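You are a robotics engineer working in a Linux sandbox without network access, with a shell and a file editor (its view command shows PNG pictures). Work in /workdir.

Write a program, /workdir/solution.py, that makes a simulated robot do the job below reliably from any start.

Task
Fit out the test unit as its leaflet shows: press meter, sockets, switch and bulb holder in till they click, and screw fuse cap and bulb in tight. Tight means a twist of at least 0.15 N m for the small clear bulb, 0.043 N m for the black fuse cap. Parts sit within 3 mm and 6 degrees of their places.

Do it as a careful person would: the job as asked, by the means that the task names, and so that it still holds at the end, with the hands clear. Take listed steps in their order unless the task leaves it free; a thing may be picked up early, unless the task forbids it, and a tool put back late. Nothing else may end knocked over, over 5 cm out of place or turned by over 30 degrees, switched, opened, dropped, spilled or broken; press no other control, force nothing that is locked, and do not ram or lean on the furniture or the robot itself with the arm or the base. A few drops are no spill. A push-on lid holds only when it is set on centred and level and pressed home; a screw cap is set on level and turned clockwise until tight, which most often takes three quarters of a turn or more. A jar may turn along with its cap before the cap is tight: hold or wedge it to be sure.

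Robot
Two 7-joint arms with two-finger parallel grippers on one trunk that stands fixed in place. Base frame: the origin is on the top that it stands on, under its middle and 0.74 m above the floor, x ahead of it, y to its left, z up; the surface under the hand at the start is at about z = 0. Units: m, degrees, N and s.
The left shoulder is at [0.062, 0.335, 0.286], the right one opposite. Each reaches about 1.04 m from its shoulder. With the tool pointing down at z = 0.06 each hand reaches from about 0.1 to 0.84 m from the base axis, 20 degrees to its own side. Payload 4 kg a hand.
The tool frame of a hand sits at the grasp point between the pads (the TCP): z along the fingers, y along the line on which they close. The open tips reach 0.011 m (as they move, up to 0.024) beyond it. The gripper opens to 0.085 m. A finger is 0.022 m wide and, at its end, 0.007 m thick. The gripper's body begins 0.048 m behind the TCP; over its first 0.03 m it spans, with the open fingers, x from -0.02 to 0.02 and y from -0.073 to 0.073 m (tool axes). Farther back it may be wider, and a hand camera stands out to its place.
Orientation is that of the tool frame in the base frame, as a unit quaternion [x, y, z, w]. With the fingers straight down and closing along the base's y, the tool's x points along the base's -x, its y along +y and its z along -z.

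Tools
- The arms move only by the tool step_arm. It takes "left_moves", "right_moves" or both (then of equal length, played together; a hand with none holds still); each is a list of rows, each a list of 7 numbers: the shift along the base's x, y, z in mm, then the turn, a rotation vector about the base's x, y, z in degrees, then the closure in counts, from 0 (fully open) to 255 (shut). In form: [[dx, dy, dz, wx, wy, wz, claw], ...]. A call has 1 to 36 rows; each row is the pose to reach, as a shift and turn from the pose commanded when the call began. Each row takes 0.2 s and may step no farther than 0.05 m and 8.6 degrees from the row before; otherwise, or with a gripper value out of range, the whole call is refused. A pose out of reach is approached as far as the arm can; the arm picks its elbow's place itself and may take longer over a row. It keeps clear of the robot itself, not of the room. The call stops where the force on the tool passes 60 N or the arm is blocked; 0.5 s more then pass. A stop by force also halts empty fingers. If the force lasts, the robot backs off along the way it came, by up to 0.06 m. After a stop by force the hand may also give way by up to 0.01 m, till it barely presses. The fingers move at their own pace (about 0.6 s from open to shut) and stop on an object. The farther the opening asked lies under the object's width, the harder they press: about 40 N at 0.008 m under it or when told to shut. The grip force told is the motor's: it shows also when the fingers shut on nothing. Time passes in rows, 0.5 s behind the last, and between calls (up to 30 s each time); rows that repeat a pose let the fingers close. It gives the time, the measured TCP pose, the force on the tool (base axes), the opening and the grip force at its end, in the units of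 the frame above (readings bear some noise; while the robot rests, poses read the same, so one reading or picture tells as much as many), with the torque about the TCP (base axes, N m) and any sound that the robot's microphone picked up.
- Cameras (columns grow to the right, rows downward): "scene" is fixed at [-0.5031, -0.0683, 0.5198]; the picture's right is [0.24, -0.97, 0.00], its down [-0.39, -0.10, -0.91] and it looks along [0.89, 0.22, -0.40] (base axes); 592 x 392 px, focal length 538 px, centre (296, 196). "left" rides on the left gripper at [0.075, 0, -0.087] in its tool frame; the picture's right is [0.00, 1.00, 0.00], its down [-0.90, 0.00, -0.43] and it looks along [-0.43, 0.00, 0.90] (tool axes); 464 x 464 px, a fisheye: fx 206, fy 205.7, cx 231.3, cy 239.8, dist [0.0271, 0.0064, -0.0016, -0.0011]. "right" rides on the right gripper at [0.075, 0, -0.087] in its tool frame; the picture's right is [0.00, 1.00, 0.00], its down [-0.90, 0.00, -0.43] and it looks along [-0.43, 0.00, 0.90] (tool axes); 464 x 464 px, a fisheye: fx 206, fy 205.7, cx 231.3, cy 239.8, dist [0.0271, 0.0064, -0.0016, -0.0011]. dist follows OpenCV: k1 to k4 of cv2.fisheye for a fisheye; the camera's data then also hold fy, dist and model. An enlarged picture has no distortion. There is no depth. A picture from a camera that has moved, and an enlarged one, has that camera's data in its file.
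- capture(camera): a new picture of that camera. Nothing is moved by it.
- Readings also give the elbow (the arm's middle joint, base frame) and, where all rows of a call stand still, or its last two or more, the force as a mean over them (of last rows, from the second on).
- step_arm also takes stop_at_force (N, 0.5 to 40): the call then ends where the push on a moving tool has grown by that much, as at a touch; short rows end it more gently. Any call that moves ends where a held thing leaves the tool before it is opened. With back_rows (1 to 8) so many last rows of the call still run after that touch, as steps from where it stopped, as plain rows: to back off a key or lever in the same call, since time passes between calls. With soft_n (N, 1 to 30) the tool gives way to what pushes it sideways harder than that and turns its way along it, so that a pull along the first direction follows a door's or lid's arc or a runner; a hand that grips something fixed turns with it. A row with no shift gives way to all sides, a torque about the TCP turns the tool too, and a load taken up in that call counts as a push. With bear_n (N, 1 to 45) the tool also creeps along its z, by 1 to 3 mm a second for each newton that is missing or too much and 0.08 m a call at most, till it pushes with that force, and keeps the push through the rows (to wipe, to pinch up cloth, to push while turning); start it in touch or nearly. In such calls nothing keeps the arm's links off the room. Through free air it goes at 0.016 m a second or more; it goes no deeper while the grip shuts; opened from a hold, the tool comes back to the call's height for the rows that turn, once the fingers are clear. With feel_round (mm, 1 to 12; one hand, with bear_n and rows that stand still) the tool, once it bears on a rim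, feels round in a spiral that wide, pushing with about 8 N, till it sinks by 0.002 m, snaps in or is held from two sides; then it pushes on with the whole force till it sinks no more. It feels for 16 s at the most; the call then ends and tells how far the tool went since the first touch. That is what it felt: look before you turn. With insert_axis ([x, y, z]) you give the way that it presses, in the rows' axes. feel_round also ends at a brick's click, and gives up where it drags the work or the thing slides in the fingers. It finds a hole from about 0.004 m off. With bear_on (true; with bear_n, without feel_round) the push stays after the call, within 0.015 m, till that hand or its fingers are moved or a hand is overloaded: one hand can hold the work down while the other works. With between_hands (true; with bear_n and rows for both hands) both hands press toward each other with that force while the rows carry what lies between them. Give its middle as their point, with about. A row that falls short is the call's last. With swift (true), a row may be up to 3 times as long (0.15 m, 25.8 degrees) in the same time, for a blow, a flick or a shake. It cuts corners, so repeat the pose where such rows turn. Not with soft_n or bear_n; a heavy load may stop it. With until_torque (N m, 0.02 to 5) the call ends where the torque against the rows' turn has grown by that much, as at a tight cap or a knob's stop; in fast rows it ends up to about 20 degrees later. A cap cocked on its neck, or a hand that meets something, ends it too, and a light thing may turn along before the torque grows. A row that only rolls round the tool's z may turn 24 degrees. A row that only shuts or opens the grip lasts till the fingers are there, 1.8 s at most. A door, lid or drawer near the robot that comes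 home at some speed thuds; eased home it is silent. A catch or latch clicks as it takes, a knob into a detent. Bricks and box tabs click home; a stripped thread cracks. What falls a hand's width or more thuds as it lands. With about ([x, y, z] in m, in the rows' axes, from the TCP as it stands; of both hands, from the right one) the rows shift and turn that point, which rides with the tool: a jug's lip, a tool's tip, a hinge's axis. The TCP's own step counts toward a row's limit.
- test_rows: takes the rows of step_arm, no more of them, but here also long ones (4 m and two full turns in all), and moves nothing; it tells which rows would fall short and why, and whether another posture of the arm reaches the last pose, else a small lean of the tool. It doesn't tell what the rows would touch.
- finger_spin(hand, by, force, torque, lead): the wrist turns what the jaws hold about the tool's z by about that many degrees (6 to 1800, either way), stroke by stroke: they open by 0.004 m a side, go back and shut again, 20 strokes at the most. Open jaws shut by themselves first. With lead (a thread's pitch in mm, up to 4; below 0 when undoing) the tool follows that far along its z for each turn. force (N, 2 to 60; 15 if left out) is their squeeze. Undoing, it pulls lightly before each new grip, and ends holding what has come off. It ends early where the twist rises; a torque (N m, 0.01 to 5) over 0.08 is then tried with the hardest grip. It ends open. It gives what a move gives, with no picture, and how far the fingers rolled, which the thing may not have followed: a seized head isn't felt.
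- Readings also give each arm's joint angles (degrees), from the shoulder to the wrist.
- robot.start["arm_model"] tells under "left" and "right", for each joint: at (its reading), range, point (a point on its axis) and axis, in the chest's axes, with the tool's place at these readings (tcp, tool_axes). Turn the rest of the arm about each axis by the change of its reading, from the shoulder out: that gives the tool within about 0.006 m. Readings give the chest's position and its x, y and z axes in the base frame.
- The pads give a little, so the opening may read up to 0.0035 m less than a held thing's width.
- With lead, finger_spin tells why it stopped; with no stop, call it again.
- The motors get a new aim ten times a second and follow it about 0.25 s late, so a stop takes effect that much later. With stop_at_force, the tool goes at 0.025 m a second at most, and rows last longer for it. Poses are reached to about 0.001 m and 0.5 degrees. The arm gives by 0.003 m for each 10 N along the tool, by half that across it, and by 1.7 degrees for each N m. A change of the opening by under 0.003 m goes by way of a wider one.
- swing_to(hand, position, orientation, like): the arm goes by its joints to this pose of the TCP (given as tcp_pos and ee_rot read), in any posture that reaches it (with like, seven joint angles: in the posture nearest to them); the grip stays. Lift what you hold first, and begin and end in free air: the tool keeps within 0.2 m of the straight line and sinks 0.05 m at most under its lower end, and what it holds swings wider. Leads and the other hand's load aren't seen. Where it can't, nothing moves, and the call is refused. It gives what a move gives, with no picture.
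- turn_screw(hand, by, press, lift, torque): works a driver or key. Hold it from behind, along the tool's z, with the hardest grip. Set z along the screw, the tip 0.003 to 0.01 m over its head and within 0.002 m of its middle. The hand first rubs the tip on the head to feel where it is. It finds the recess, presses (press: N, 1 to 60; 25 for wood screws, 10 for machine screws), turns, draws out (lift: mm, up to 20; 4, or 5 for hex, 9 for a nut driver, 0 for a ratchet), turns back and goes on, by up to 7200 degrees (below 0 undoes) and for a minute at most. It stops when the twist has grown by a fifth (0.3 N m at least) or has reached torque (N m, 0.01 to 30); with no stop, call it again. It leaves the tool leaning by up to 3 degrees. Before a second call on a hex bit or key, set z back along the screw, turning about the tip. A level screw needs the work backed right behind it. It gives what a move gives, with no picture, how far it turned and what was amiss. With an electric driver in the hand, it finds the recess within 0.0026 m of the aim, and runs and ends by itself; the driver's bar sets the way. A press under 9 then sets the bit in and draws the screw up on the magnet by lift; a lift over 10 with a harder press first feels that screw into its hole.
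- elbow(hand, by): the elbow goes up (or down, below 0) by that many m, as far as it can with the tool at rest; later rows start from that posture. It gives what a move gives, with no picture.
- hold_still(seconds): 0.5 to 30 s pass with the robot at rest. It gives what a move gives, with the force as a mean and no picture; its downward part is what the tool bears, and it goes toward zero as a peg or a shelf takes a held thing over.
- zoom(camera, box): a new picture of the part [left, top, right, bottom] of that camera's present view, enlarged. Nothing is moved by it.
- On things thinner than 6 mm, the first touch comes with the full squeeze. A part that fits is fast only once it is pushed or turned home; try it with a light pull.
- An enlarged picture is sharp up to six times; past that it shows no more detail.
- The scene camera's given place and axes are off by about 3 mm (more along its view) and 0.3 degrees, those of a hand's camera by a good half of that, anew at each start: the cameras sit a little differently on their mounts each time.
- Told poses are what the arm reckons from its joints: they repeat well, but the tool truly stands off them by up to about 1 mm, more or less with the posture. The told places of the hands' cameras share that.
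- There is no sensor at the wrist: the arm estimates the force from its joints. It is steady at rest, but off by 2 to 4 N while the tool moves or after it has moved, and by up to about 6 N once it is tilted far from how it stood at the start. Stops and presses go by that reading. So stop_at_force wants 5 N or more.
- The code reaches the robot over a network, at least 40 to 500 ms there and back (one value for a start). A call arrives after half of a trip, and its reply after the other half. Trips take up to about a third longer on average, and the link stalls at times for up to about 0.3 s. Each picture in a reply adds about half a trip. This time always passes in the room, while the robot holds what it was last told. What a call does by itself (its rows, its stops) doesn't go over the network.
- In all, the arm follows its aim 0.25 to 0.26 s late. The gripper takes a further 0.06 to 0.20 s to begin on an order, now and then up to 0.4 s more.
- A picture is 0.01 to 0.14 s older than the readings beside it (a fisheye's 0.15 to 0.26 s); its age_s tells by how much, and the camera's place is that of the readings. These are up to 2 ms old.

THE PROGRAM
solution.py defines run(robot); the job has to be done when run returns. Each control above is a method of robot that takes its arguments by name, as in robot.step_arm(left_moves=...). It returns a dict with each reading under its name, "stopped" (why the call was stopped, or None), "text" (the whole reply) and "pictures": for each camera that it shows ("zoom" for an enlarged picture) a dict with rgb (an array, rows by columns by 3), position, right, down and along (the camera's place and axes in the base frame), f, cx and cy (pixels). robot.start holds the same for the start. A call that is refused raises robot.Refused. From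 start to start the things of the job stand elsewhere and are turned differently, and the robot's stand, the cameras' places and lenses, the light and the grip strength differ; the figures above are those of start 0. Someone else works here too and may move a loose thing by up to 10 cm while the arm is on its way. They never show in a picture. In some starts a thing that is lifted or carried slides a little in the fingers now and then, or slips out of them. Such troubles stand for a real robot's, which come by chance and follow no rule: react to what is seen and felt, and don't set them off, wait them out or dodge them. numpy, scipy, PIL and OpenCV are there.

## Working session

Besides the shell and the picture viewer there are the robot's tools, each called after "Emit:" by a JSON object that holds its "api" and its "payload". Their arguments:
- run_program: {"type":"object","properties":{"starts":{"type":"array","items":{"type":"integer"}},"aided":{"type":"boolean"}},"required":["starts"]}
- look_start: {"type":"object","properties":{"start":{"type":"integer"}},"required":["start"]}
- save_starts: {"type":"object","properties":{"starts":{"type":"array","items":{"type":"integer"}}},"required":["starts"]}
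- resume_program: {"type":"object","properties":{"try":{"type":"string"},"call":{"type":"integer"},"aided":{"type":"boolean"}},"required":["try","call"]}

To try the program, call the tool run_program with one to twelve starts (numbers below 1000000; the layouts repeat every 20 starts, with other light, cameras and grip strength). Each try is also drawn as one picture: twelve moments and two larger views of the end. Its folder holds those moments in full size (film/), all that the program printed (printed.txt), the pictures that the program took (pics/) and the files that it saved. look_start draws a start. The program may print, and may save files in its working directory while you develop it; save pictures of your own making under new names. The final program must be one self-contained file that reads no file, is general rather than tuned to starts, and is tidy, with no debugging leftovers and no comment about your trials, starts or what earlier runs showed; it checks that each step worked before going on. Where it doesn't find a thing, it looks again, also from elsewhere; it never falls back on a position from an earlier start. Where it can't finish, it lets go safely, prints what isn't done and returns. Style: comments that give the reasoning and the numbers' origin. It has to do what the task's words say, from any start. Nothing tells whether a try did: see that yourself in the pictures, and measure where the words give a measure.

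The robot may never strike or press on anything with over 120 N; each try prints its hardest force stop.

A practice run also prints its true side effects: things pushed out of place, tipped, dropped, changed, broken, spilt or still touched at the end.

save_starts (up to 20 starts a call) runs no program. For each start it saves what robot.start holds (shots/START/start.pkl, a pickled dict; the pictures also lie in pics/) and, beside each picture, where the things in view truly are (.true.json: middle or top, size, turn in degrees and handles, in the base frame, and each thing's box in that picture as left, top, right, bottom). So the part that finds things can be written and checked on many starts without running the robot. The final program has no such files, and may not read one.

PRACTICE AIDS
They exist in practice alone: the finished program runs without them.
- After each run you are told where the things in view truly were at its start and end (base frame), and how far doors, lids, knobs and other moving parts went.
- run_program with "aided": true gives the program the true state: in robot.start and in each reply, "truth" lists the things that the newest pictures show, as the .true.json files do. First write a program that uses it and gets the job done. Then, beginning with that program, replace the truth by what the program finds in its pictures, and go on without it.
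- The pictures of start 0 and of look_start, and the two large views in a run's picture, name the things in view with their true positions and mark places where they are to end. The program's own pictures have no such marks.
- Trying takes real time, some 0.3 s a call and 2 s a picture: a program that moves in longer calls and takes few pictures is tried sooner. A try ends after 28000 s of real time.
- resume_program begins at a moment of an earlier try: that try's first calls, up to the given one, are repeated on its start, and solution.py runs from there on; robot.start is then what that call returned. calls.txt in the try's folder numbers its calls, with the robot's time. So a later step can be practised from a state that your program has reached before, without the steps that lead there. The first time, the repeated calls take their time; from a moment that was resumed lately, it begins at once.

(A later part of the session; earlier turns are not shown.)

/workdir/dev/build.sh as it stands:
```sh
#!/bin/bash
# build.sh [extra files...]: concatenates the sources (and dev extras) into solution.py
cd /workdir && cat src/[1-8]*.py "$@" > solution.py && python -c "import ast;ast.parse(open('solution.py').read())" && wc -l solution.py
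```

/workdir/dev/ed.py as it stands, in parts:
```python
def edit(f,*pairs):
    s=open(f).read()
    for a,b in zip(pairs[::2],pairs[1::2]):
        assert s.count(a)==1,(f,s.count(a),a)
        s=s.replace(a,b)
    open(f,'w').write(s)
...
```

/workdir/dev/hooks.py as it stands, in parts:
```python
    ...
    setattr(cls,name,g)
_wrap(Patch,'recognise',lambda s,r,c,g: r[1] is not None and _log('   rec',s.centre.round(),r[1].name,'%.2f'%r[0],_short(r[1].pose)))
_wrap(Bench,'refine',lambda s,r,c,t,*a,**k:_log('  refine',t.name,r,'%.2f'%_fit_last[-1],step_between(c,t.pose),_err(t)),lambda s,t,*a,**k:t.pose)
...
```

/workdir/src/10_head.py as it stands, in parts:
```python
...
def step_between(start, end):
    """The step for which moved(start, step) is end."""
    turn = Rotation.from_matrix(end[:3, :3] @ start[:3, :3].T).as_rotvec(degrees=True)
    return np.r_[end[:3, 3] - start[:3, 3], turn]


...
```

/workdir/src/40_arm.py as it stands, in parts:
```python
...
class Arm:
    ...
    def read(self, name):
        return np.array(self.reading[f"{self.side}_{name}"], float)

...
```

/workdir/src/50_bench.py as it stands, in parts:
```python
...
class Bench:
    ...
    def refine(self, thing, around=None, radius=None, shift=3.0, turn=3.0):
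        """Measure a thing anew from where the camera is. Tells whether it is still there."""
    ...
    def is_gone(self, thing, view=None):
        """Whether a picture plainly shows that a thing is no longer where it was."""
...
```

```bash
cd /workdir && cat src/60_plan.py src/70_job.py
```

```text
# --------------------------------------------------------------------------------------- planning

# hold: the tool's pose in the part's frame. square: whether the pads lie flat on its sides.
Grasp = namedtuple("Grasp", "hold width opening square cost")
# where: the part's pose. host: the thing in whose hole that is, if any. hover: the tool's pose in
# free air from which it gets there in a straight line.
Place = namedtuple("Place", "where host hover cost")
Move = namedtuple("Move", "part arm grasp source target")


def grasps(part, leans):
    """Ways to take hold of a part as it lies, with the fingers closing level, plainest first."""
    lying = 45 < tilt_of(part.pose) < 135
    boxlike = len(part.handles[0].corners) == 8
    heading = heading_of(part.pose[:3, 2 if lying else 0])
    options = []
    for turn, lean, offset, play, spare in itertools.product(
            range(0, 360, 15), leans, (0, -5, 5, -9, 9), (11, 6), (False, True)):
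        square = turn % (180 if lying else 90 if boxlike else 15) == 0
        cost = abs(lean) / 15 + (offset / 4) ** 2 + 2 * (play < 10) + 4 * spare + 6 * (not square)
        options.append((cost, turn, lean, offset, play, spare, square))
    for cost, turn, lean, offset, play, spare, square in sorted(options):
        handle = part.handles[spare]
        frame = pose(*apply(part.pose, handle.centre), heading + turn)
        across = apply(inv(frame) @ part.pose, handle.corners)[:, 1]
        width = np.ptp(across) + 2 * handle.rounding
        # A leaning hand pivots on its pads' lower corner, so that they reach no deeper.
        pivot = frame @ pose(0, (across.min() + across.max()) / 2, PAD_CORNER - part.bite, 0, lean)
        hand = pivot @ DOWNWARD @ pose(offset - np.sign(lean) * (11 - PAD_CORNER), 0,
                                       PAD_CORNER - np.interp(width, OPENINGS, TIPS))
        if abs(offset - np.sign(lean) * (11 - PAD_CORNER)) < 10 and width + play < OPENINGS[-1]:
            yield Grasp(inv(part.pose) @ hand, width, round(width + play), square, cost)


class Planner:
    """Chooses the next move that brings a part nearer to being fitted."""

    def __init__(self, bench):
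        self.bench = bench

    def access(self, arm, part, grasp, host=None, margin=2.0):
        """How an arm gets to and from a grasp on a part at part.pose, as a Place; None if it can't."""
        bench, where = self.bench, part.pose @ grasp.hold
        angles = arm.angles_for(where)
        if angles is None or abs(angles[6]) > 135:
            return None
        hand, held = hand_model(grasp.opening), part.at(inv(grasp.hold))
        others = bench.things(part, bench.table)
        # The fingers may come down on a host as the part ends its way into the hole.
        end = shifted(where, 7 * UP) if host else where
        if hand.at(where).gap([bench.table, part], 2) < 1.5:
            return None
        at_end = bench.clearance(arm, end, [hand], others)
        for way in [UP] if host else [UP, -where[:3, 2]]:
            least = at_end
            for distance in range(15, 166, 15):
                if least < margin:
                    break
                hover = shifted(where, distance * way)
                least = min(least, bench.clearance(arm, hover, [hand], others))
                if distance > 40 and bench.clearance(
                        arm, hover, [hand, held], bench.things(part) + [part]) >= FREE:
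                    return Place(part.pose, host, hover, strain(angles) + 12 / least)
        return None

    def moves(self, part, choices, targets, margin):
        bench = self.bench
        for grasp in choices:
            # A part that is held askew may turn in the fingers: it can only be set down as it was.
            fitting = [(where, host) for where, host in targets
                       if abs((where @ grasp.hold)[2, 1]) < 0.15 and (where @ grasp.hold)[2, 2] < -0.47
                       and (grasp.square or not host and where[2, :3] @ part.pose[2, :3] > 0.99)]
            for arm in sorted(bench.arms, key=lambda arm: arm is not bench.arm) if fitting else ():
                source = self.access(arm, part, grasp, margin=margin)
                if source:
                    target = self.setdown(arm, part, grasp, fitting)
                    if target:
                        yield Move(part, arm, grasp, source, target)

    def setdown(self, arm, part, grasp, targets):
        """The easiest of the targets, pairs of a pose and a host, to put a held part at."""
        def awkwardness(target):
            angles = arm.angles_for(target[0] @ grasp.hold)
            return np.inf if angles is None else strain(angles)

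        for where, host in sorted(targets, key=awkwardness)[:20]:
            place = self.access(arm, part.at(where), grasp, host)
            if place:
                return place
        return None

    def best(self, moves, among):
        def cost(move):
            return (move.grasp.cost + move.source.cost + move.target.cost
                    + 3 * (move.arm is not self.bench.arm))

        def passable(move):
            part, arm, grasp, source, target = move
            hand, held = hand_model(grasp.opening), part.at(inv(grasp.hold))
            return (self.bench.route(arm, arm.hub, source.hover, [hand]) is not None
                    and self.bench.route(arm, source.hover, target.hover, [hand, held]) is not None)

        return next(filter(passable, sorted(itertools.islice(moves, among), key=cost)), None)

    def spots(self, part):
        """A few well spread points of the table with room all round, near the middle of it."""
        bench = self.bench
        points = np.array(list(itertools.product(range(60, 620, 15), range(-400, 520, 15), [10.0])))
        room = 20 - bench.past_edge(points)
        for thing in bench.things(part, bench.table):
            for solid in thing.solids:
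                room = np.minimum(room, solid.distance(apply(inv(thing.pose), points)))
        reach = [abs(norm(points[:, :2] - arm.shoulder[:2], axis=1) - 450) for arm in bench.arms]
        merit = np.minimum(room, 75) - 0.1 * np.min(reach, 0) - 0.03 * np.max(reach, 0)
        merit[(room < part.radius + 10) | (np.min(reach, 0) > 170)] = -np.inf
        for _ in range(4):
            if np.isfinite(merit.max()):
                spot = points[merit.argmax()]
                merit[norm(points - spot, axis=1) < 70] = -np.inf
                yield spot

    def on_table(self, part, attitudes):
        return [(part.resting(pose(*spot, yaw) @ attitude @ pose(*-part.centre)), None)
                for spot in self.spots(part) for attitude in attitudes for yaw in range(0, 360, 30)]

    def upright_places(self, part):
        """Lists of targets at which a part can wait upright, the safer list first."""
        stand = self.bench.stand
        if part.nest is not None and stand.pose is not None:
            yield [(stand.pose @ part.nest @ pose(yaw=yaw), stand) for yaw in range(0, 360, 15)]
        yield self.on_table(part, [np.eye(4)])

    def direct(self, part):
        """The best move straight to the part's seat, with the hand along the part's axis."""
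        unit = self.bench.unit
        targets = [(unit.pose @ part.perch @ pose(yaw=yaw), unit)
                   for yaw in range(0, 360, part.repeat)]
        # What is screwed in must be held on the axis about which the hand turns.
        choices = [grasp for grasp in grasps(part, [0])
                   if grasp.cost < 4 and (not part.thread or norm(grasp.hold[:2, 3]) < 2)]
        if tilt_of(part.pose) > 10:
            return None
        return self.best(self.moves(part, choices, targets, 2.5), 24)

    def aside(self, part, targets):
        """The best move to one of some targets, by any grasp, with a wide margin if possible."""
        for margin in (5, 1.5):
            move = self.best(self.moves(part, grasps(part, range(-60, 61, 10)), targets, margin), 8)
            if move:
                return move
        return None

    def stand_up(self, part):
        return next(filter(None, (self.aside(part, each) for each in self.upright_places(part))), None)

    def turn_over(self, part):
        """A move that lays a fallen part where, and so that, it can be stood up next."""
        present = shifted(part.pose, -part.pose[:3, 3])
        sides = [pose(pitch=tilt) @ pose(yaw=spin + half) for tilt, spin in part.fallen
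                 for half in (0, 180) if tilt < 135]
        targets = self.on_table(part, sides if tilt_of(part.pose) > 135 else [present])
        return (self.aside(part, [(where, host) for where, host in targets
                                  if self.can_be_raised(part.at(where))])
                or self.aside(part, self.on_table(part, [present])))

    def can_be_raised(self, part):
        """Whether a hand can lean far enough toward the top of a part that lies on its side."""
        choices = [grasp for grasp in itertools.islice(grasps(part, (-50, 50)), 4)
                   if grasp.hold[2, 2] < 0]
        return any(self.access(arm, part, grasp, margin=8)
                   for arm in self.bench.arms for grasp in choices)

    def next_move(self, part):
        """A move of the part itself; None if it is hemmed in."""
        move = self.direct(part) or self.stand_up(part)
        return move or (self.turn_over(part) if tilt_of(part.pose) > 10 else None)


# ---------------------------------------------------------------------------------------- the job

TOUCH = 7  # N; the force reading wanders by up to 4 N while the arm moves
PRESS = 18  # N; the catches give at about 10 N, and parts slide in the grip from 22 N on
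TRIES = 12  # moves and setbacks allowed for each part


class Fitter:
    """Handles the parts."""

    def __init__(self, bench):
        self.bench, self.planner = bench, Planner(bench)

    def grip(self, move):
        """Take hold of a part, looking again at each stage: it may be moved while the hand nears."""
        bench, (part, arm, grasp, source, _) = self.bench, move
        for stage in range(3):
            if not bench.refine(part) or norm(step_between(source.where, part.pose)[:3]) > 8:
                part.pose = None
                raise Setback("it is no longer where it was seen")
            goal = part.pose @ grasp.hold
            if stage and norm(step_between(arm.aim, goal)[:3]) < 1.2:
                break
            if not arm.line(goal, 5, stop_at_force=TOUCH):
                raise Setback("the hand didn't get down to it")
        # Glass gets about two thirds of the full squeeze, which comes 8 mm under the width.
        arm.set_opening(grasp.width - 6.5 if part.solids[0].colour == GLASS else 0)
        if arm.width < 10 or grasp.square and abs(arm.width - grasp.width + 0.5) > 3:
            part.pose = None
            raise Setback("the fingers didn't close on it")
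        held = inv(arm.pose) @ part.pose
        held[1, 3] = inv(grasp.hold)[1, 3]  # the closing fingers centre it between them
        arm.held, part.pose = part.at(held), None

    def still_held(self):
        """Whether the part is still in the hand: without it, the fingers shut as far as asked."""
        arm = self.bench.arm
        if arm.held and arm.width < np.interp(-arm.closure, np.negative(COUNTS), OPENINGS) + 2:
            arm.held = None
        return bool(arm.held)

    def measure_held(self):
        """See how the part sits in the fingers. Between the pads it can slide and swivel."""
        bench, arm = self.bench, self.bench.arm
        hand, held = arm.pose, arm.held.at(arm.pose @ arm.held.pose)
        view, known = arm.zoom(held.middle, held.radius + 8), bench.scenery()
        axes = np.kron(np.eye(2), hand[:3, :3])
        firm = fit(held, view, known, axes * [1, 1, 0.7, 0.3, 0.7, 1.5], (2, 1.5, 0.8, 0.5))
        slid = [fit(held.at(hand @ pose(x, 0, z) @ arm.held.pose), view, known,
                    axes * [8, 1, 8, 0.5, 12, 1.5], (5, 4, 3, 2, 1.5, 0.8, 0.5), held.pose)
                for x, z in ((0, 0), (-6, 0), (6, 0), (0, 8))]
        where, share = max(slid, key=lambda each: each[1])
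        if firm[1] > share - 0.1:
            where, share = firm
        if share < 0.35:
            raise Setback("it can't be made out in the hand")
        arm.held = held.at(inv(hand) @ where)

    def bring(self, place):
        """Carry the held part over a place. Gives the tool pose that puts it there."""
        bench, arm, where, host = self.bench, self.bench.arm, place.where, place.host
        if self.still_held():
            bench.travel(place.hover)
        if not self.still_held():
            raise Setback("it slipped out of the fingers")
        if host:
            self.measure_held()
            within = inv(host.pose) @ where
            if not bench.refine(host, (host.middle + arm.held.at(where).middle) / 2, 80):
                raise Setback(f"the {host.name} can't be made out")
            where = host.pose @ within
        return where @ inv(arm.held.pose)

    def lower_into(self, goal, depth):
        """Lower the held part into a hole, in which it is that deep when the tool is at goal."""
        arm = self.bench.arm

        def entered():
            return arm.pose[2, 3] - goal[2, 3] < depth / 2

        if not arm.line(shifted(goal, (depth + 5) * UP), 10):
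            raise Setback("the hand didn't get to the hole")
        arm.line(shifted(goal, -7 * UP), 1.5, stop_at_force=TOUCH)
        if not entered():
            arm.follow([arm.aim] * 4, bear_n=8, feel_round=3, insert_axis=[0, 0, -1])
        if not entered():
            raise Setback("it didn't go into its hole")

    def press_home(self):
        """Press the part in till it clicks. If no click is heard, a light pull tells."""
        arm = self.bench.arm
        clicked = "snap" in arm.reading["text"]
        for _ in range(2):
            arm.shift(-18 * UP, 1.0, stop_at_force=PRESS)
            clicked |= "snap" in arm.reading["text"]
            if clicked:
                return
        pressed = arm.pose
        arm.shift(7 * UP, 0.7, stop_at_force=TOUCH)
        if arm.pose[2, 3] - pressed[2, 3] > 1.5:
            raise Setback("it didn't click in")

    def screw_home(self, part):
        """Turn the part till the twist is reached, and once more to see that it stays so."""
        arm, thread = self.bench.arm, part.thread
        arm.held = None  # the hole carries it from here on
        for _ in range(6):
            text = arm.act("finger_spin", hand=arm.side, by=360 * (thread.turns + 1), force=15,
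                           torque=thread.torque, lead=thread.pitch)["text"]
            rolled = float(re.search(r"rolled: (-?[\d.]+)", text)[1])
            part.turned += rolled
            if "torque asked" in text and rolled < 15 and part.turned > 360 * (thread.turns - 0.5):
                return
        raise Setback("it didn't come tight")

    def let_go(self, grasp, place):
        """Open the fingers and go back the way the hand came to a place."""
        arm = self.bench.arm
        arm.set_opening(grasp.opening)
        arm.held = None
        self.back_off(grasp, place)

    def back_off(self, grasp, place):
        arm = self.bench.arm
        way = unit_length(place.hover[:3, 3] - (place.where @ grasp.hold)[:3, 3])
        left = way @ (place.hover[:3, 3] - arm.aim[:3, 3])
        if left > 2:
            arm.shift(left * way)

    def set_down(self, part, grasp, place):
        arm, goal = self.bench.arm, self.bring(place)
        if place.host:
            self.lower_into(goal, STAND_TOP - part.nest[2, 3])
        else:
            arm.line(shifted(goal, 15 * UP), 10)
            arm.line(shifted(goal, -4 * UP), 1.0, stop_at_force=TOUCH)
        part.pose = place.where
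        self.let_go(grasp, place)

    def insert(self, part, grasp, place):
        arm, goal = self.bench.arm, self.bring(place)
        slid = step_between(grasp.hold, inv(arm.held.pose))
        aside, askew = (2, 3) if part.thread else (7, 8)
        if norm(slid[:2]) > aside or not -2 < slid[2] < 5 or norm(slid[3:5]) > askew:
            raise Setback("it has slid in the fingers")
        self.lower_into(goal, part.seat[2, 3] + part.rim - part.perch[2, 3])

    def check(self, part):
        """See that a part sits in its seat, well within the task's 3 mm and 6 degrees."""
        bench = self.bench
        for again in range(3):
            part.pose = bench.unit.pose @ part.seat
            if again:
                bench.go_and_look(apply(part.pose, part.solids[0].corners), (35, 20), 300)
            bench.refine(bench.unit, (bench.unit.middle + part.middle) / 2, 80)
            part.pose = seat = bench.unit.pose @ part.seat
            if bench.refine(part, turn=2):
                off = step_between(seat, part.pose)
                if norm(off[:3]) < 2.5 and norm(off[3:]) < 5:
                    part.pose, part.fitted = seat, True
                    return
        raise Setback("it doesn't show in its seat")

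    def put_aside(self, move):
        """Set a part that is left in the hand down safely: upright, or else where it came from."""
        part, arm, grasp, source, _ = move
        grasp = grasp._replace(hold=inv(arm.held.pose))
        places = [self.planner.setdown(arm, part, grasp, targets)
                  for targets in self.planner.upright_places(part)]
        for place in filter(None, places + [source]):
            with contextlib.suppress(Setback):
                self.set_down(part, grasp, place)
            if not self.still_held():
                return
            self.back_off(grasp, place)

    def carry_out(self, move):
        """Make a move. However it ends, the hand is empty and in free air afterwards."""
        bench, (part, arm, grasp, source, target) = self.bench, move
        bench.use(arm)
        arm.set_opening(grasp.opening)
        bench.travel(source.hover)
        near = source
        try:
            self.grip(move)
            # A part that has dropped into its own hole stays in it.
            if target.host is not bench.unit or norm((source.where - target.where)[:2, 3]) > 3:
                self.back_off(grasp, source)
                near = target
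                (self.insert if target.host is bench.unit else self.set_down)(part, grasp, target)
            if target.host is bench.unit:
                if part.thread:
                    self.screw_home(part)
                else:
                    self.press_home()
                arm.held = None
        finally:
            if self.still_held():
                self.back_off(grasp, near)
                self.put_aside(move)
            else:
                self.let_go(grasp, near)
        if target.host is bench.unit:
            self.check(part)

    def advance(self, part):
        """Make one move with a part, or with a neighbour that hems it in."""
        bench = self.bench
        bench.inspect(part)
        move = self.planner.next_move(part)
        neighbours = [other for other in bench.parts if other is not part and not other.fitted
                      and other.pose is not None and part.gap([other], 60) < 60]
        for other in sorted(neighbours, key=lambda other: part.gap([other], 60)):
            move = move or self.planner.stand_up(other) or self.planner.turn_over(other)
        if not move:
            raise Setback("no hand can get at it")
        self.carry_out(move)

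    def fit(self, part):
        for _ in range(TRIES):
            try:
                self.advance(part)
            except Setback as setback:
                print(f"{part.name}: {setback}")
            if part.fitted:
                return
        raise Setback(f"the {part.name} could not be fitted")


def run(robot):
    bench = Bench(robot)
    try:
        bench.get_ready()
        for part in bench.parts:
            Fitter(bench).fit(part)
    except Setback as setback:
        print(f"Stopping: {setback}")
    try:
        bench.withdraw()
    except Setback as setback:
        print(f"The hand stays where it is: {setback}")
    undone = [part.name for part in bench.parts if not part.fitted]
    print("Not fitted: " + ", ".join(undone) if undone else "All parts are fitted.")
```

```bash
cd /workdir && cat dev/fake.py dev/rec.py dev/core.py dev/ed.py dev/lg.sh
```

```text
# kinematic stand-in robot with flat-colour rendering: catches program errors and planning gaps offline
exec(open('/workdir/dev/core.py').read())
class Fake:
    class Refused(Exception): pass
    def __init__(s,start):
        s.w=true_bench(start); s.t=0; s.n=0; s.pics=0; s.log=[]
        s.arm={a.side:a for a in s.w.arms}
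        s.pose={k:a.pose for k,a in s.arm.items()}; s.q={k:a.angles for k,a in s.arm.items()}
        s.width={k:85.3 for k in s.arm}; s.held={k:None for k in s.arm}
        s.start=dict(s.reply(),pictures=s.w.arms[0].robot.start['pictures'])
        s.w.table=Thing('table',[box((-900,900),(-600,900),(-40,0),TABLE)],s.w.unit.pose)
        s.least=99
    def reply(s,text='',stopped=None):
        r=dict(text=text,stopped=stopped,pictures={},time_s=s.t); s.n+=1
        for k,a in s.arm.items():
            r[k+'_tcp_pos']=s.pose[k][:3,3]/1000; r[k+'_ee_rot']=Rotation.from_matrix(s.pose[k][:3,:3]).as_quat()
            r[k+'_joint angles']=s.q[k]*a.senses; r[k+'_gripper_width']=s.width[k]/1000; r[k+'_wrist_force']=[0,0,0]; r[k+'_gripper_force']=30.*bool(s.held[k])
        return r
    def put(s,k,P):
        s.pose[k]=P; q=s.arm[k].angles_for(P)
        if q is not None: s.q[k]=q
        if s.held[k]: s.held[k][0].pose=P@s.held[k][1]
    def floor(s,p):
        for host,seat,up in ((s.w.unit,p.seat,p.thread.turns*p.thread.pitch if p.thread else 0),(s.w.stand,p.nest,0)):
            if seat is not None and norm((host.pose@seat)[:2,3]-p.pose[:2,3])<1.5: return p.pose[2,3]-seat[2,3]-up,host
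        if p.gap([s.w.unit,s.w.stand],1)<0: return -.1,None
        return apply(p.pose,p.corners)[:,2].min() if tilt_of(p.pose)>1 else p.pose[2,3],None
    def step_arm(s,left_moves=None,right_moves=None,**o):
        k='left' if left_moves else 'right'; rows=np.array(left_moves or right_moves,float); P0=s.pose[k]
        d=np.diff(np.vstack([np.zeros(7),rows]),axis=0)
        if len(rows)>36 or norm(d[:,:3],axis=1).max()>50 or norm(d[:,3:6],axis=1).max()>11: raise s.Refused('rows')
        s.t+=.8
        for r in rows:
            s.t+=.2; s.put(k,moved(P0,r[:6])); w=np.interp(-r[6],np.negative(COUNTS),OPENINGS); h=s.held[k]
            if h and w>s.width[k]: s.held[k]=h=None
            if not h and w<s.width[k]-.5:
                for x in np.arange(s.width[k],w,-.5):
                    F=Thing('f',fingers(x),s.pose[k]); hit=[p for p in s.w.parts if F.gap([p],1)<=0]
                    if hit: s.held[k]=h=(hit[0],inv(s.pose[k])@hit[0].pose); s.width[k]=x; break
            if not h: s.width[k]=w
            g=hand_model(round(s.width[k])).at(s.pose[k])
            for t in s.w.things(*([h[0]] if h else [])):
                x=g.gap([t],5); s.least=min(s.least,x)
                if x<0: print('   COLLISION',k,t.name,round(x,1)); return s.reply(stopped='force')
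            if h and 'stop_at_force' in o and r[2]<0:
                f,host=s.floor(h[0])
                if f<=0: s.put(k,shifted(s.pose[k],-f*UP)); return s.reply("on the row's line "+('heard: snap' if host is s.w.unit and not h[0].thread else ''),'touch')
        return s.reply()
    def swing_to(s,hand,position,orientation,like=None):
        q=np.array(like)*s.arm[hand].senses; s.t+=abs(q-s.q[hand]).max()/20
        s.put(hand,moved(np.eye(4),np.r_[1000*np.array(position),Rotation.from_quat(orientation).as_rotvec(degrees=True)])); s.q[hand]=q
        return s.reply()
    def elbow(s,**k): return s.reply()
    def hold_still(s,**k): return s.reply()
    def finger_spin(s,hand,**k):
        h=s.held[hand]; n=0
        if h:
            n=360*h[0].thread.turns; s.put(hand,shifted(s.pose[hand],-UP*n/360*h[0].thread.pitch)); s.held[hand]=None; s.width[hand]+=8; s.t+=n/12
        return s.reply(f'fingers rolled: {n}\nstopped: the twist at the wrist rose to the torque asked for','torque')
    def shoot(s,k,pic,C):
        s.pics+=1; s.t+=.5
        pic=dict(pic,position=C[:3,3]/1000,right=C[:3,0],down=C[:3,1],along=C[:3,2],rgb=np.zeros((464,464,3)))
        v=View(pic,C); rays=v.rays(np.stack(np.meshgrid(*[np.arange(464.)]*2),-1).reshape(-1,2))
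        things=s.w.things()+[hand_model(round(s.width[j])).at(s.pose[j]) for j in s.arm]+[l for j in s.arm for l in s.arm[j].links(s.q[j])]
        best=np.full(len(rays),np.inf,np.float32); rgb=np.full((len(rays),3),90.)
        for t in things:
            e,r=apply(inv(t.pose),v.eye),rays@t.pose[:3,:3]
            c=t.centre-e; sub=np.flatnonzero(c@c-(r@c)**2<t.radius**2)
            for so in t.solids if len(sub) else ():
                d=so.entry(e,r[sub]); m=d<best[sub]; best[sub[m]]=d[m]; rgb[sub[m]]=so.colour
        pic['rgb']=(255*cv2.GaussianBlur((rgb.reshape(464,464,3)/255)**2.2,(0,0),.9)**(1/2.2)+np.random.normal(0,1.5,(464,464,3))).clip(0,255).astype(np.uint8)
        return pic
    def capture(s,camera):
        a=s.arm[camera]; return dict(pictures={camera:s.shoot(camera,a.lens,s.pose[camera]@a.mount)})
    def zoom(s,camera,box):
        a=s.arm[camera]; v=View(a.lens,s.pose[camera]@a.mount); b=np.array(box,float).reshape(2,2)
        r=v.rays(np.array([[x,y] for x in np.linspace(*b[:,0],5) for y in np.linspace(*b[:,1],5)]))@v.camera[:3,:3]; q=r[:,:2]/r[:,2:]; f=464/np.ptp(q,axis=0).max(); c=232-f*(q.min(0)+q.max(0))/2
        return dict(pictures=dict(zoom=s.shoot(camera,dict(f=f,cx=c[0],cy=c[1]),v.camera)))
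if __name__=='__main__':
    exec(open('/workdir/dev/rec.py').read()); exec(open('/workdir/dev/hooks.py').read())
    for s in map(int,sys.argv[1:]):
        _Rec.out=f'/tmp/fake{s}.log'; open(_Rec.out,'w'); _Rec.n=0
        print('== start',s); t0=time.process_time(); R=Fake(s); run(R,False); print('   calls',R.n,'pics',R.pics,'time',round(R.t),'cpu',round(time.process_time()-t0),'least gap',round(R.least,1),'moves',[' '.join(l.split('[')[0].split()[3:]) for l in open(_Rec.out) if 'MOVE' in l and '> unit' not in l],flush=True)


# ---- dev recorder
import pickle as _pk, time as _time, os as _os, json as _json, traceback as _tb
np.set_printoptions(suppress=True, linewidth=200, precision=1)
def _short(T): return None if T is None else np.round(np.r_[T[:3,3],Rotation.from_matrix(T[:3,:3]).as_euler('ZYX',degrees=True)],1).tolist()
class _Rec:
    n=0; t=0; truth=None; out='log.txt'
    def __init__(s,robot,save=True): s._r=robot; s.start=robot.start; s.Refused=robot.Refused; s._f=open('calls.pkl','wb') if save else None; s._dump(('start',{},robot.start))
    def _dump(s,x):
        if s._f: _pk.dump(x,s._f); s._f.flush()
    def __getattr__(s,name):
        def call(**k):
            _Rec.n+=1
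            try: r=getattr(s._r,name)(**k)
            except s.Refused as e: s._dump((name,k,str(e))); _log('  refused',name,e); raise
            s._dump((name,k,r)); _Rec.t=r.get('time_s',_Rec.t); _Rec.truth=r.get('truth')
            if 'left_tcp_pos' in r:
                h=k.get('hand') or ('left' if 'left_moves' in k else 'right')
                extra=[l[:110] for l in r['text'].split('\n') if l and not l.startswith(('time_s','left_','right_','chest')) and 'joints allow' not in l]
                _log('  .',name,h[0],len(k.get(h+'_moves',[])) or '',{a:b for a,b in k.items() if a not in (h+'_moves','hand','position','orientation','like')} or '',np.array(r[h+'_tcp_pos'])*1000,'F',np.array(r[h+'_wrist_force']),'w',round(r[h+'_gripper_width']*1000,1),r[h+'_gripper_force'],'q',np.round(r[h+'_joint angles']).astype(int),*extra)
            return r
        return call
def _log(*a): print(_Rec.n,'t%.0f'%_Rec.t,*a,file=open(_Rec.out,'a'))
import glob,pickle,sys
for _f in sorted(glob.glob('/workdir/src/[1-8]*.py')): exec(compile(open(_f).read(),_f,'exec'))
def told(c):
    T=np.eye(4); T[:3,3]=np.array(c['position'])*1000; T[:3,:3]=Rotation.from_matrix(np.stack([c['right'],c['down'],c['along']],1)).as_matrix(); return T
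def mkview(c,mount=(0,)*6): return View(c,told(c)@moved(np.eye(4),np.array(mount,float)))
def tcp(c):
    T=np.eye(4); T[:3,3]=c['p']*1000; T[:3,:3]=c['R']; return T
def draw(view,things,others=(),text=''):
    im=(255*(view.rgb[...,::-1]/255.)**.7).astype(np.uint8).copy()
    for t in things:
        P,_,_=visible_outline(t,[o for o in [*things,*others] if o is not t],view.eye)
        for p in view.project(P): cv2.circle(im,tuple(np.round(p*8).astype(int).tolist()),5,(0,255,0),-1,cv2.LINE_AA,3)
    cv2.putText(im,text,(3,12),0,.45,(0,255,255),1)
    return im
def grid(ims,n,out='/workdir/view/a.png',sc=1):
    ims=[cv2.resize(i,None,fx=sc,fy=sc,interpolation=cv2.INTER_AREA) for i in ims]
    while len(ims)%n: ims.append(ims[0]*0)
    cv2.imwrite(out,np.vstack([np.hstack(ims[i:i+n]) for i in range(0,len(ims),n)]))
def short(T): return np.round(np.r_[T[:3,3],Rotation.from_matrix(T[:3,:3]).as_euler('ZYX',degrees=True)],2).tolist()
np.set_printoptions(suppress=True,linewidth=200,precision=2)

import json,time
NAMES={'panel meter':'meter','black socket module':'black socket','white socket module':'white socket','red switch module':'switch','black fuse cap':'fuse cap','white bulb holder':'bulb holder','small clear bulb':'bulb','bulb stand':'stand','test unit leaflet':'leaflet'}
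def truth_of(s):
    T={}
    for c in ('scene','right','left'):
        for t in json.load(open(f'/workdir/shots/{s%20}/pics/000_{c}.true.json'))['things']:
            if t['name'] in NAMES: T[NAMES[t['name']]]=t
    if s%20==14: T['bulb holder']=dict(centre=[-.061,-.146,.019],yaw=0,tilt=0)
    return T
class Still:
    class Refused(Exception): pass
    def __init__(s,start): s.start=pickle.load(open(f'/workdir/shots/{start}/start.pkl','rb'))
def true_bench(s):
    b=Bench(Still(s%20)); T=truth_of(s)
    for t in b.loose():
        d=T[t.name]; c=1000*np.array(d['centre'])
        t.pose=t.resting(pose(*c,d['yaw'],d['tilt'])@pose(*-t.centre))
    b.unit.pose=b.stand.pose@pose(-225,-60)
    d=T['leaflet']; c=1000*np.array(d['centre']); b.leaflet.pose=pose(*c[:2],0,d['yaw'])@pose(y=-96)
    rear=apply(inv(b.unit.pose)@b.leaflet.pose,b.leaflet.corners)[:,1].max(); b.wall.pose=b.unit.pose@pose(y=rear)
    return b
def edit(f,*pairs):
    s=open(f).read()
    for a,b in zip(pairs[::2],pairs[1::2]):
        assert s.count(a)==1,(f,s.count(a),a)
        s=s.replace(a,b)
    open(f,'w').write(s)
def between(f,a,b,new):
    s=open(f).read(); i=s.index(a); j=s.index(b,i) if b else len(s)
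    open(f,'w').write(s[:i]+new+s[j:])
#!/bin/bash
# lg.sh run from to : log lines between call numbers
awk -v a=$2 -v b=$3 '$1>=a && $1<=b' /workdir/runs/$1/log.txt | sed -E "s/ (left|right) joints allow[^]]*\]//; s/step_arm //; s/\{'stop_at_force': ([0-9]+)\}/sf\1/; s/ +/ /g; s/\[ /[/g; s/\. / /g; s/\.0([],])/\1/g" | cut -c1-${4:-190}
```

```bash
cd /workdir && sed -i 's/lambda s,r,c,g: r\[1\]/lambda s,r,c,*g: r[1]/' dev/hooks.py && export OMP_NUM_THREADS=1 OPENBLAS_NUM_THREADS=1 && (timeout 560 python dev/fake.py 5 12 13 > /tmp/fa.txt 2>&1 & timeout 560 python dev/fake.py 14 18 6 > /tmp/fb.txt 2>&1; wait); cat /tmp/fa.txt /tmp/fb.txt
```

```text
== start 5
bulb: it is no longer where it was seen
bulb: it is no longer where it was seen
bulb: it is no longer where it was seen
bulb: it is no longer where it was seen
bulb: it is no longer where it was seen
bulb: it is no longer where it was seen
bulb: it is no longer where it was seen
bulb: it is no longer where it was seen
bulb: it is no longer where it was seen
bulb: it is no longer where it was seen
bulb: it is no longer where it was seen
Stopping: the bulb could not be fitted
Not fitted: bulb
   calls 190 pics 147 time 637 cpu 197 least gap 1.9 moves ['switch right -> table', 'bulb right -> table', 'bulb left -> stand', 'bulb left -> stand', 'bulb left -> stand', 'bulb left -> stand', 'bulb left -> stand', 'bulb left -> stand', 'bulb left -> stand', 'bulb left -> stand', 'bulb left -> stand', 'bulb left -> stand', 'bulb left -> stand']
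== start 12
All parts are fitted.
   calls 122 pics 80 time 474 cpu 93 least gap 2.1 moves ['fuse cap left -> stand']
== start 13
All parts are fitted.
   calls 100 pics 75 time 405 cpu 81 least gap 2.3 moves []
== start 14
All parts are fitted.
   calls 120 pics 82 time 459 cpu 99 least gap 2.1 moves ['switch left -> table', 'bulb holder right -> table']
== start 18
All parts are fitted.
   calls 99 pics 72 time 402 cpu 84 least gap 2.2 moves []
== start 6
All parts are fitted.
   calls 109 pics 77 time 422 cpu 83 least gap 1.9 moves ['switch left -> table']
```

```bash
cd /workdir; grep -n -v "  \. " /tmp/fake5.log | grep -n -i -E "bulb|SETBACK" | grep -v holder | cut -c1-200 | head -50
```

```text
11:15:13 t18    rec [404. -48.  15.] bulb 0.92 [411.8, -10.1, 11.7, -100.9, 78.1, -1.8]
97:185:156 t285    rec [406. -46.  19.] bulb 0.89 [411.5, -9.9, 12.0, -100.9, 78.2, -2.2]
98:186:156 t285    rec [406. -46.  19.] bulb 0.90 [411.3, -9.8, 12.2, -97.4, 78.4, 1.0]
102:190:159 t285 MOVE bulb right -> table [215.5, 130.9, 11.8, -100.9, 78.2, -2.2] grasp 5.1 w 44/55 src 1.9 tgt 1.1 [-13.3, -0.1, 45.1, -179.5, 78.2, -0.0]
103:193:162 t291   refine bulb True 0.92 [ 0.2 -0.   0.1 -0.1 -0.2 -0.3] 
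104:195:164 t294   refine bulb True 0.88 [-0.  -0.  -0.1 -0.1 -0.1  0. ] 
106:205:173 t313    rec [210.  95.  19.] bulb 0.88 [215.5, 130.9, 12.0, -101.4, 78.1, -2.6]
107:206:173 t313    rec [210.  95.  19.] bulb 0.88 [215.6, 130.9, 12.1, -100.6, 78.2, -1.8]
109:208:174 t313 MOVE bulb left -> stand [419.9, -146.7, 4.6, -89.8, 0.0, 0.0] grasp 3.3 w 44/55 src 1.0 tgt 1.9 [-8.3, -0.1, 62.4, 0.5, -28.1, -0.0]
110:214:180 t328   refine bulb True 0.47 [ 0.6 -0.6  0.3  0.4 -0.6 -0.6] 
111:216:182 t332   refine bulb False 0.28 [0. 0. 0. 0. 0. 0.] 
112:217:182 t332 SETBACK it is no longer where it was seen
113:219:184 t334  scan puzzles [] missing ['bulb']
115:222:187 t340    rec [208.  95.  15.] bulb 0.50 [212.6, 74.1, -0.2, -0.4, 0.0, -0.0]
116:223:187 t340    rec [208.  95.  15.] bulb 0.88 [215.6, 130.6, 12.0, -100.1, 78.1, -1.4]
119:227:189 t343    rec [210.  95.  20.] bulb 0.79 [215.6, 130.7, 12.0, -99.7, 78.1, -1.1]
120:228:189 t343    rec [210.  95.  20.] bulb 0.79 [215.6, 130.8, 11.9, -100.3, 78.1, -1.5]
122:230:190 t343 MOVE bulb left -> stand [419.9, -146.7, 4.6, -89.8, 0.0, 0.0] grasp 3.3 w 44/55 src 1.0 tgt 1.9 [-8.3, -0.0, 62.4, 0.2, -28.1, -0.0]
123:232:192 t348   refine bulb True 0.46 [-1.1 -0.2 -0.   0.3  0.4  1. ] 
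124:234:194 t352   refine bulb False 0.27 [0. 0. 0. 0. 0. 0.] 
125:235:194 t352 SETBACK it is no longer where it was seen
126:237:196 t355  scan puzzles [] missing ['bulb']
128:241:200 t363    rec [204.  94.  15.] bulb 0.52 [221.5, 86.3, 0.1, 0.0, -0.0, 0.0]
129:242:200 t363    rec [204.  94.  15.] bulb 0.89 [215.4, 130.8, 11.8, -96.4, 78.0, 2.1]
132:247:203 t370    rec [210.  95.  19.] bulb 0.87 [215.3, 130.5, 12.1, -97.7, 78.1, 1.0]
133:248:203 t370    rec [210.  95.  19.] bulb 0.87 [215.2, 130.6, 11.9, -97.8, 78.0, 0.8]
135:250:204 t370 MOVE bulb left -> stand [419.9, -146.7, 4.6, -89.8, 0.0, 0.0] grasp 3.3 w 44/55 src 1.0 tgt 1.9 [-8.3, 0.0, 62.4, -0.2, -28.1, -0.0]
136:252:206 t374   refine bulb True 0.47 [ 0.1 -0.2 -0.   0.3  0.3 -0.1] 
137:254:208 t378   refine bulb False 0.30 [0. 0. 0. 0. 0. 0.] 
138:255:208 t378 SETBACK it is no longer where it was seen
139:257:210 t381  scan puzzles [] missing ['bulb']
141:263:216 t394    rec [210.  92.  15.] bulb 0.55 [199.8, 94.0, -0.1, -0.9, 0.0, -0.0]
142:264:216 t394    rec [210.  92.  15.] bulb 0.94 [215.5, 130.8, 11.9, -97.4, 78.2, 1.2]
145:268:218 t397    rec [210.  95.  19.] bulb 0.90 [215.3, 130.9, 12.1, -98.4, 78.3, -0.0]
146:269:218 t397    rec [210.  95.  19.] bulb 0.90 [215.1, 131.0, 12.3, -98.1, 78.5, 0.1]
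148:271:219 t397 MOVE bulb left -> stand [419.9, -146.7, 4.6, -89.8, 0.0, 0.0] grasp 3.3 w 44/55 src 1.0 tgt 1.9 [-8.3, -0.0, 62.3, 0.0, -28.3, -0.0]
149:276:224 t412   refine bulb True 0.46 [-0.7 -0.5 -0.   0.2  0.5  0.5] 
150:278:226 t416   refine bulb False 0.28 [0. 0. 0. 0. 0. 0.] 
151:279:226 t416 SETBACK it is no longer where it was seen
152:281:228 t419  scan puzzles [] missing ['bulb']
154:284:231 t424    rec [208.  95.  15.] bulb 0.48 [212.6, 74.3, -0.2, -0.8, 0.0, -0.0]
155:285:231 t424    rec [208.  95.  15.] bulb 0.88 [215.6, 130.6, 11.9, -100.2, 78.1, -1.4]
158:289:233 t428    rec [210.  95.  20.] bulb 0.92 [215.5, 130.5, 12.1, -100.0, 78.1, -1.3]
159:290:233 t428    rec [210.  95.  20.] bulb 0.92 [215.5, 130.4, 12.0, -100.0, 78.1, -1.3]
161:292:234 t428 MOVE bulb left -> stand [419.9, -146.7, 4.6, -89.8, 0.0, 0.0] grasp 3.3 w 44/55 src 1.0 tgt 1.9 [-8.3, -0.0, 62.4, 0.3, -28.1, -0.0]
162:294:236 t434   refine bulb True 0.47 [ 0.2 -0.2  0.2  0.4 -0.2 -0.4] 
163:296:238 t438   refine bulb False 0.27 [0. 0. 0. 0. 0. 0.] 
164:297:238 t438 SETBACK it is no longer where it was seen
165:299:240 t441  scan puzzles [] missing ['bulb']
167:303:244 t448    rec [213.  95.  15.] bulb 0.48 [189.3, 72.2, 0.2, 0.4, -0.0, -0.0]
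```

```bash
cd /workdir && python - <<'E'
exec(open('dev/ed.py').read())
edit('src/70_job.py',
'''            if not bench.refine(part) or norm(step_between(source.where, part.pose)[:3]) > 8:
                part.pose = None
''','''            # Once the fingers are round it, they may hide too much of it for a measurement.
            there = bench.refine(part) or stage and not bench.is_gone(part)
            if not there or norm(step_between(source.where, part.pose)[:3]) > 8:
                part.pose = None
''')
E
dev/build.sh dev/rec.py dev/hooks.py
```

```text
1661 solution.py
```

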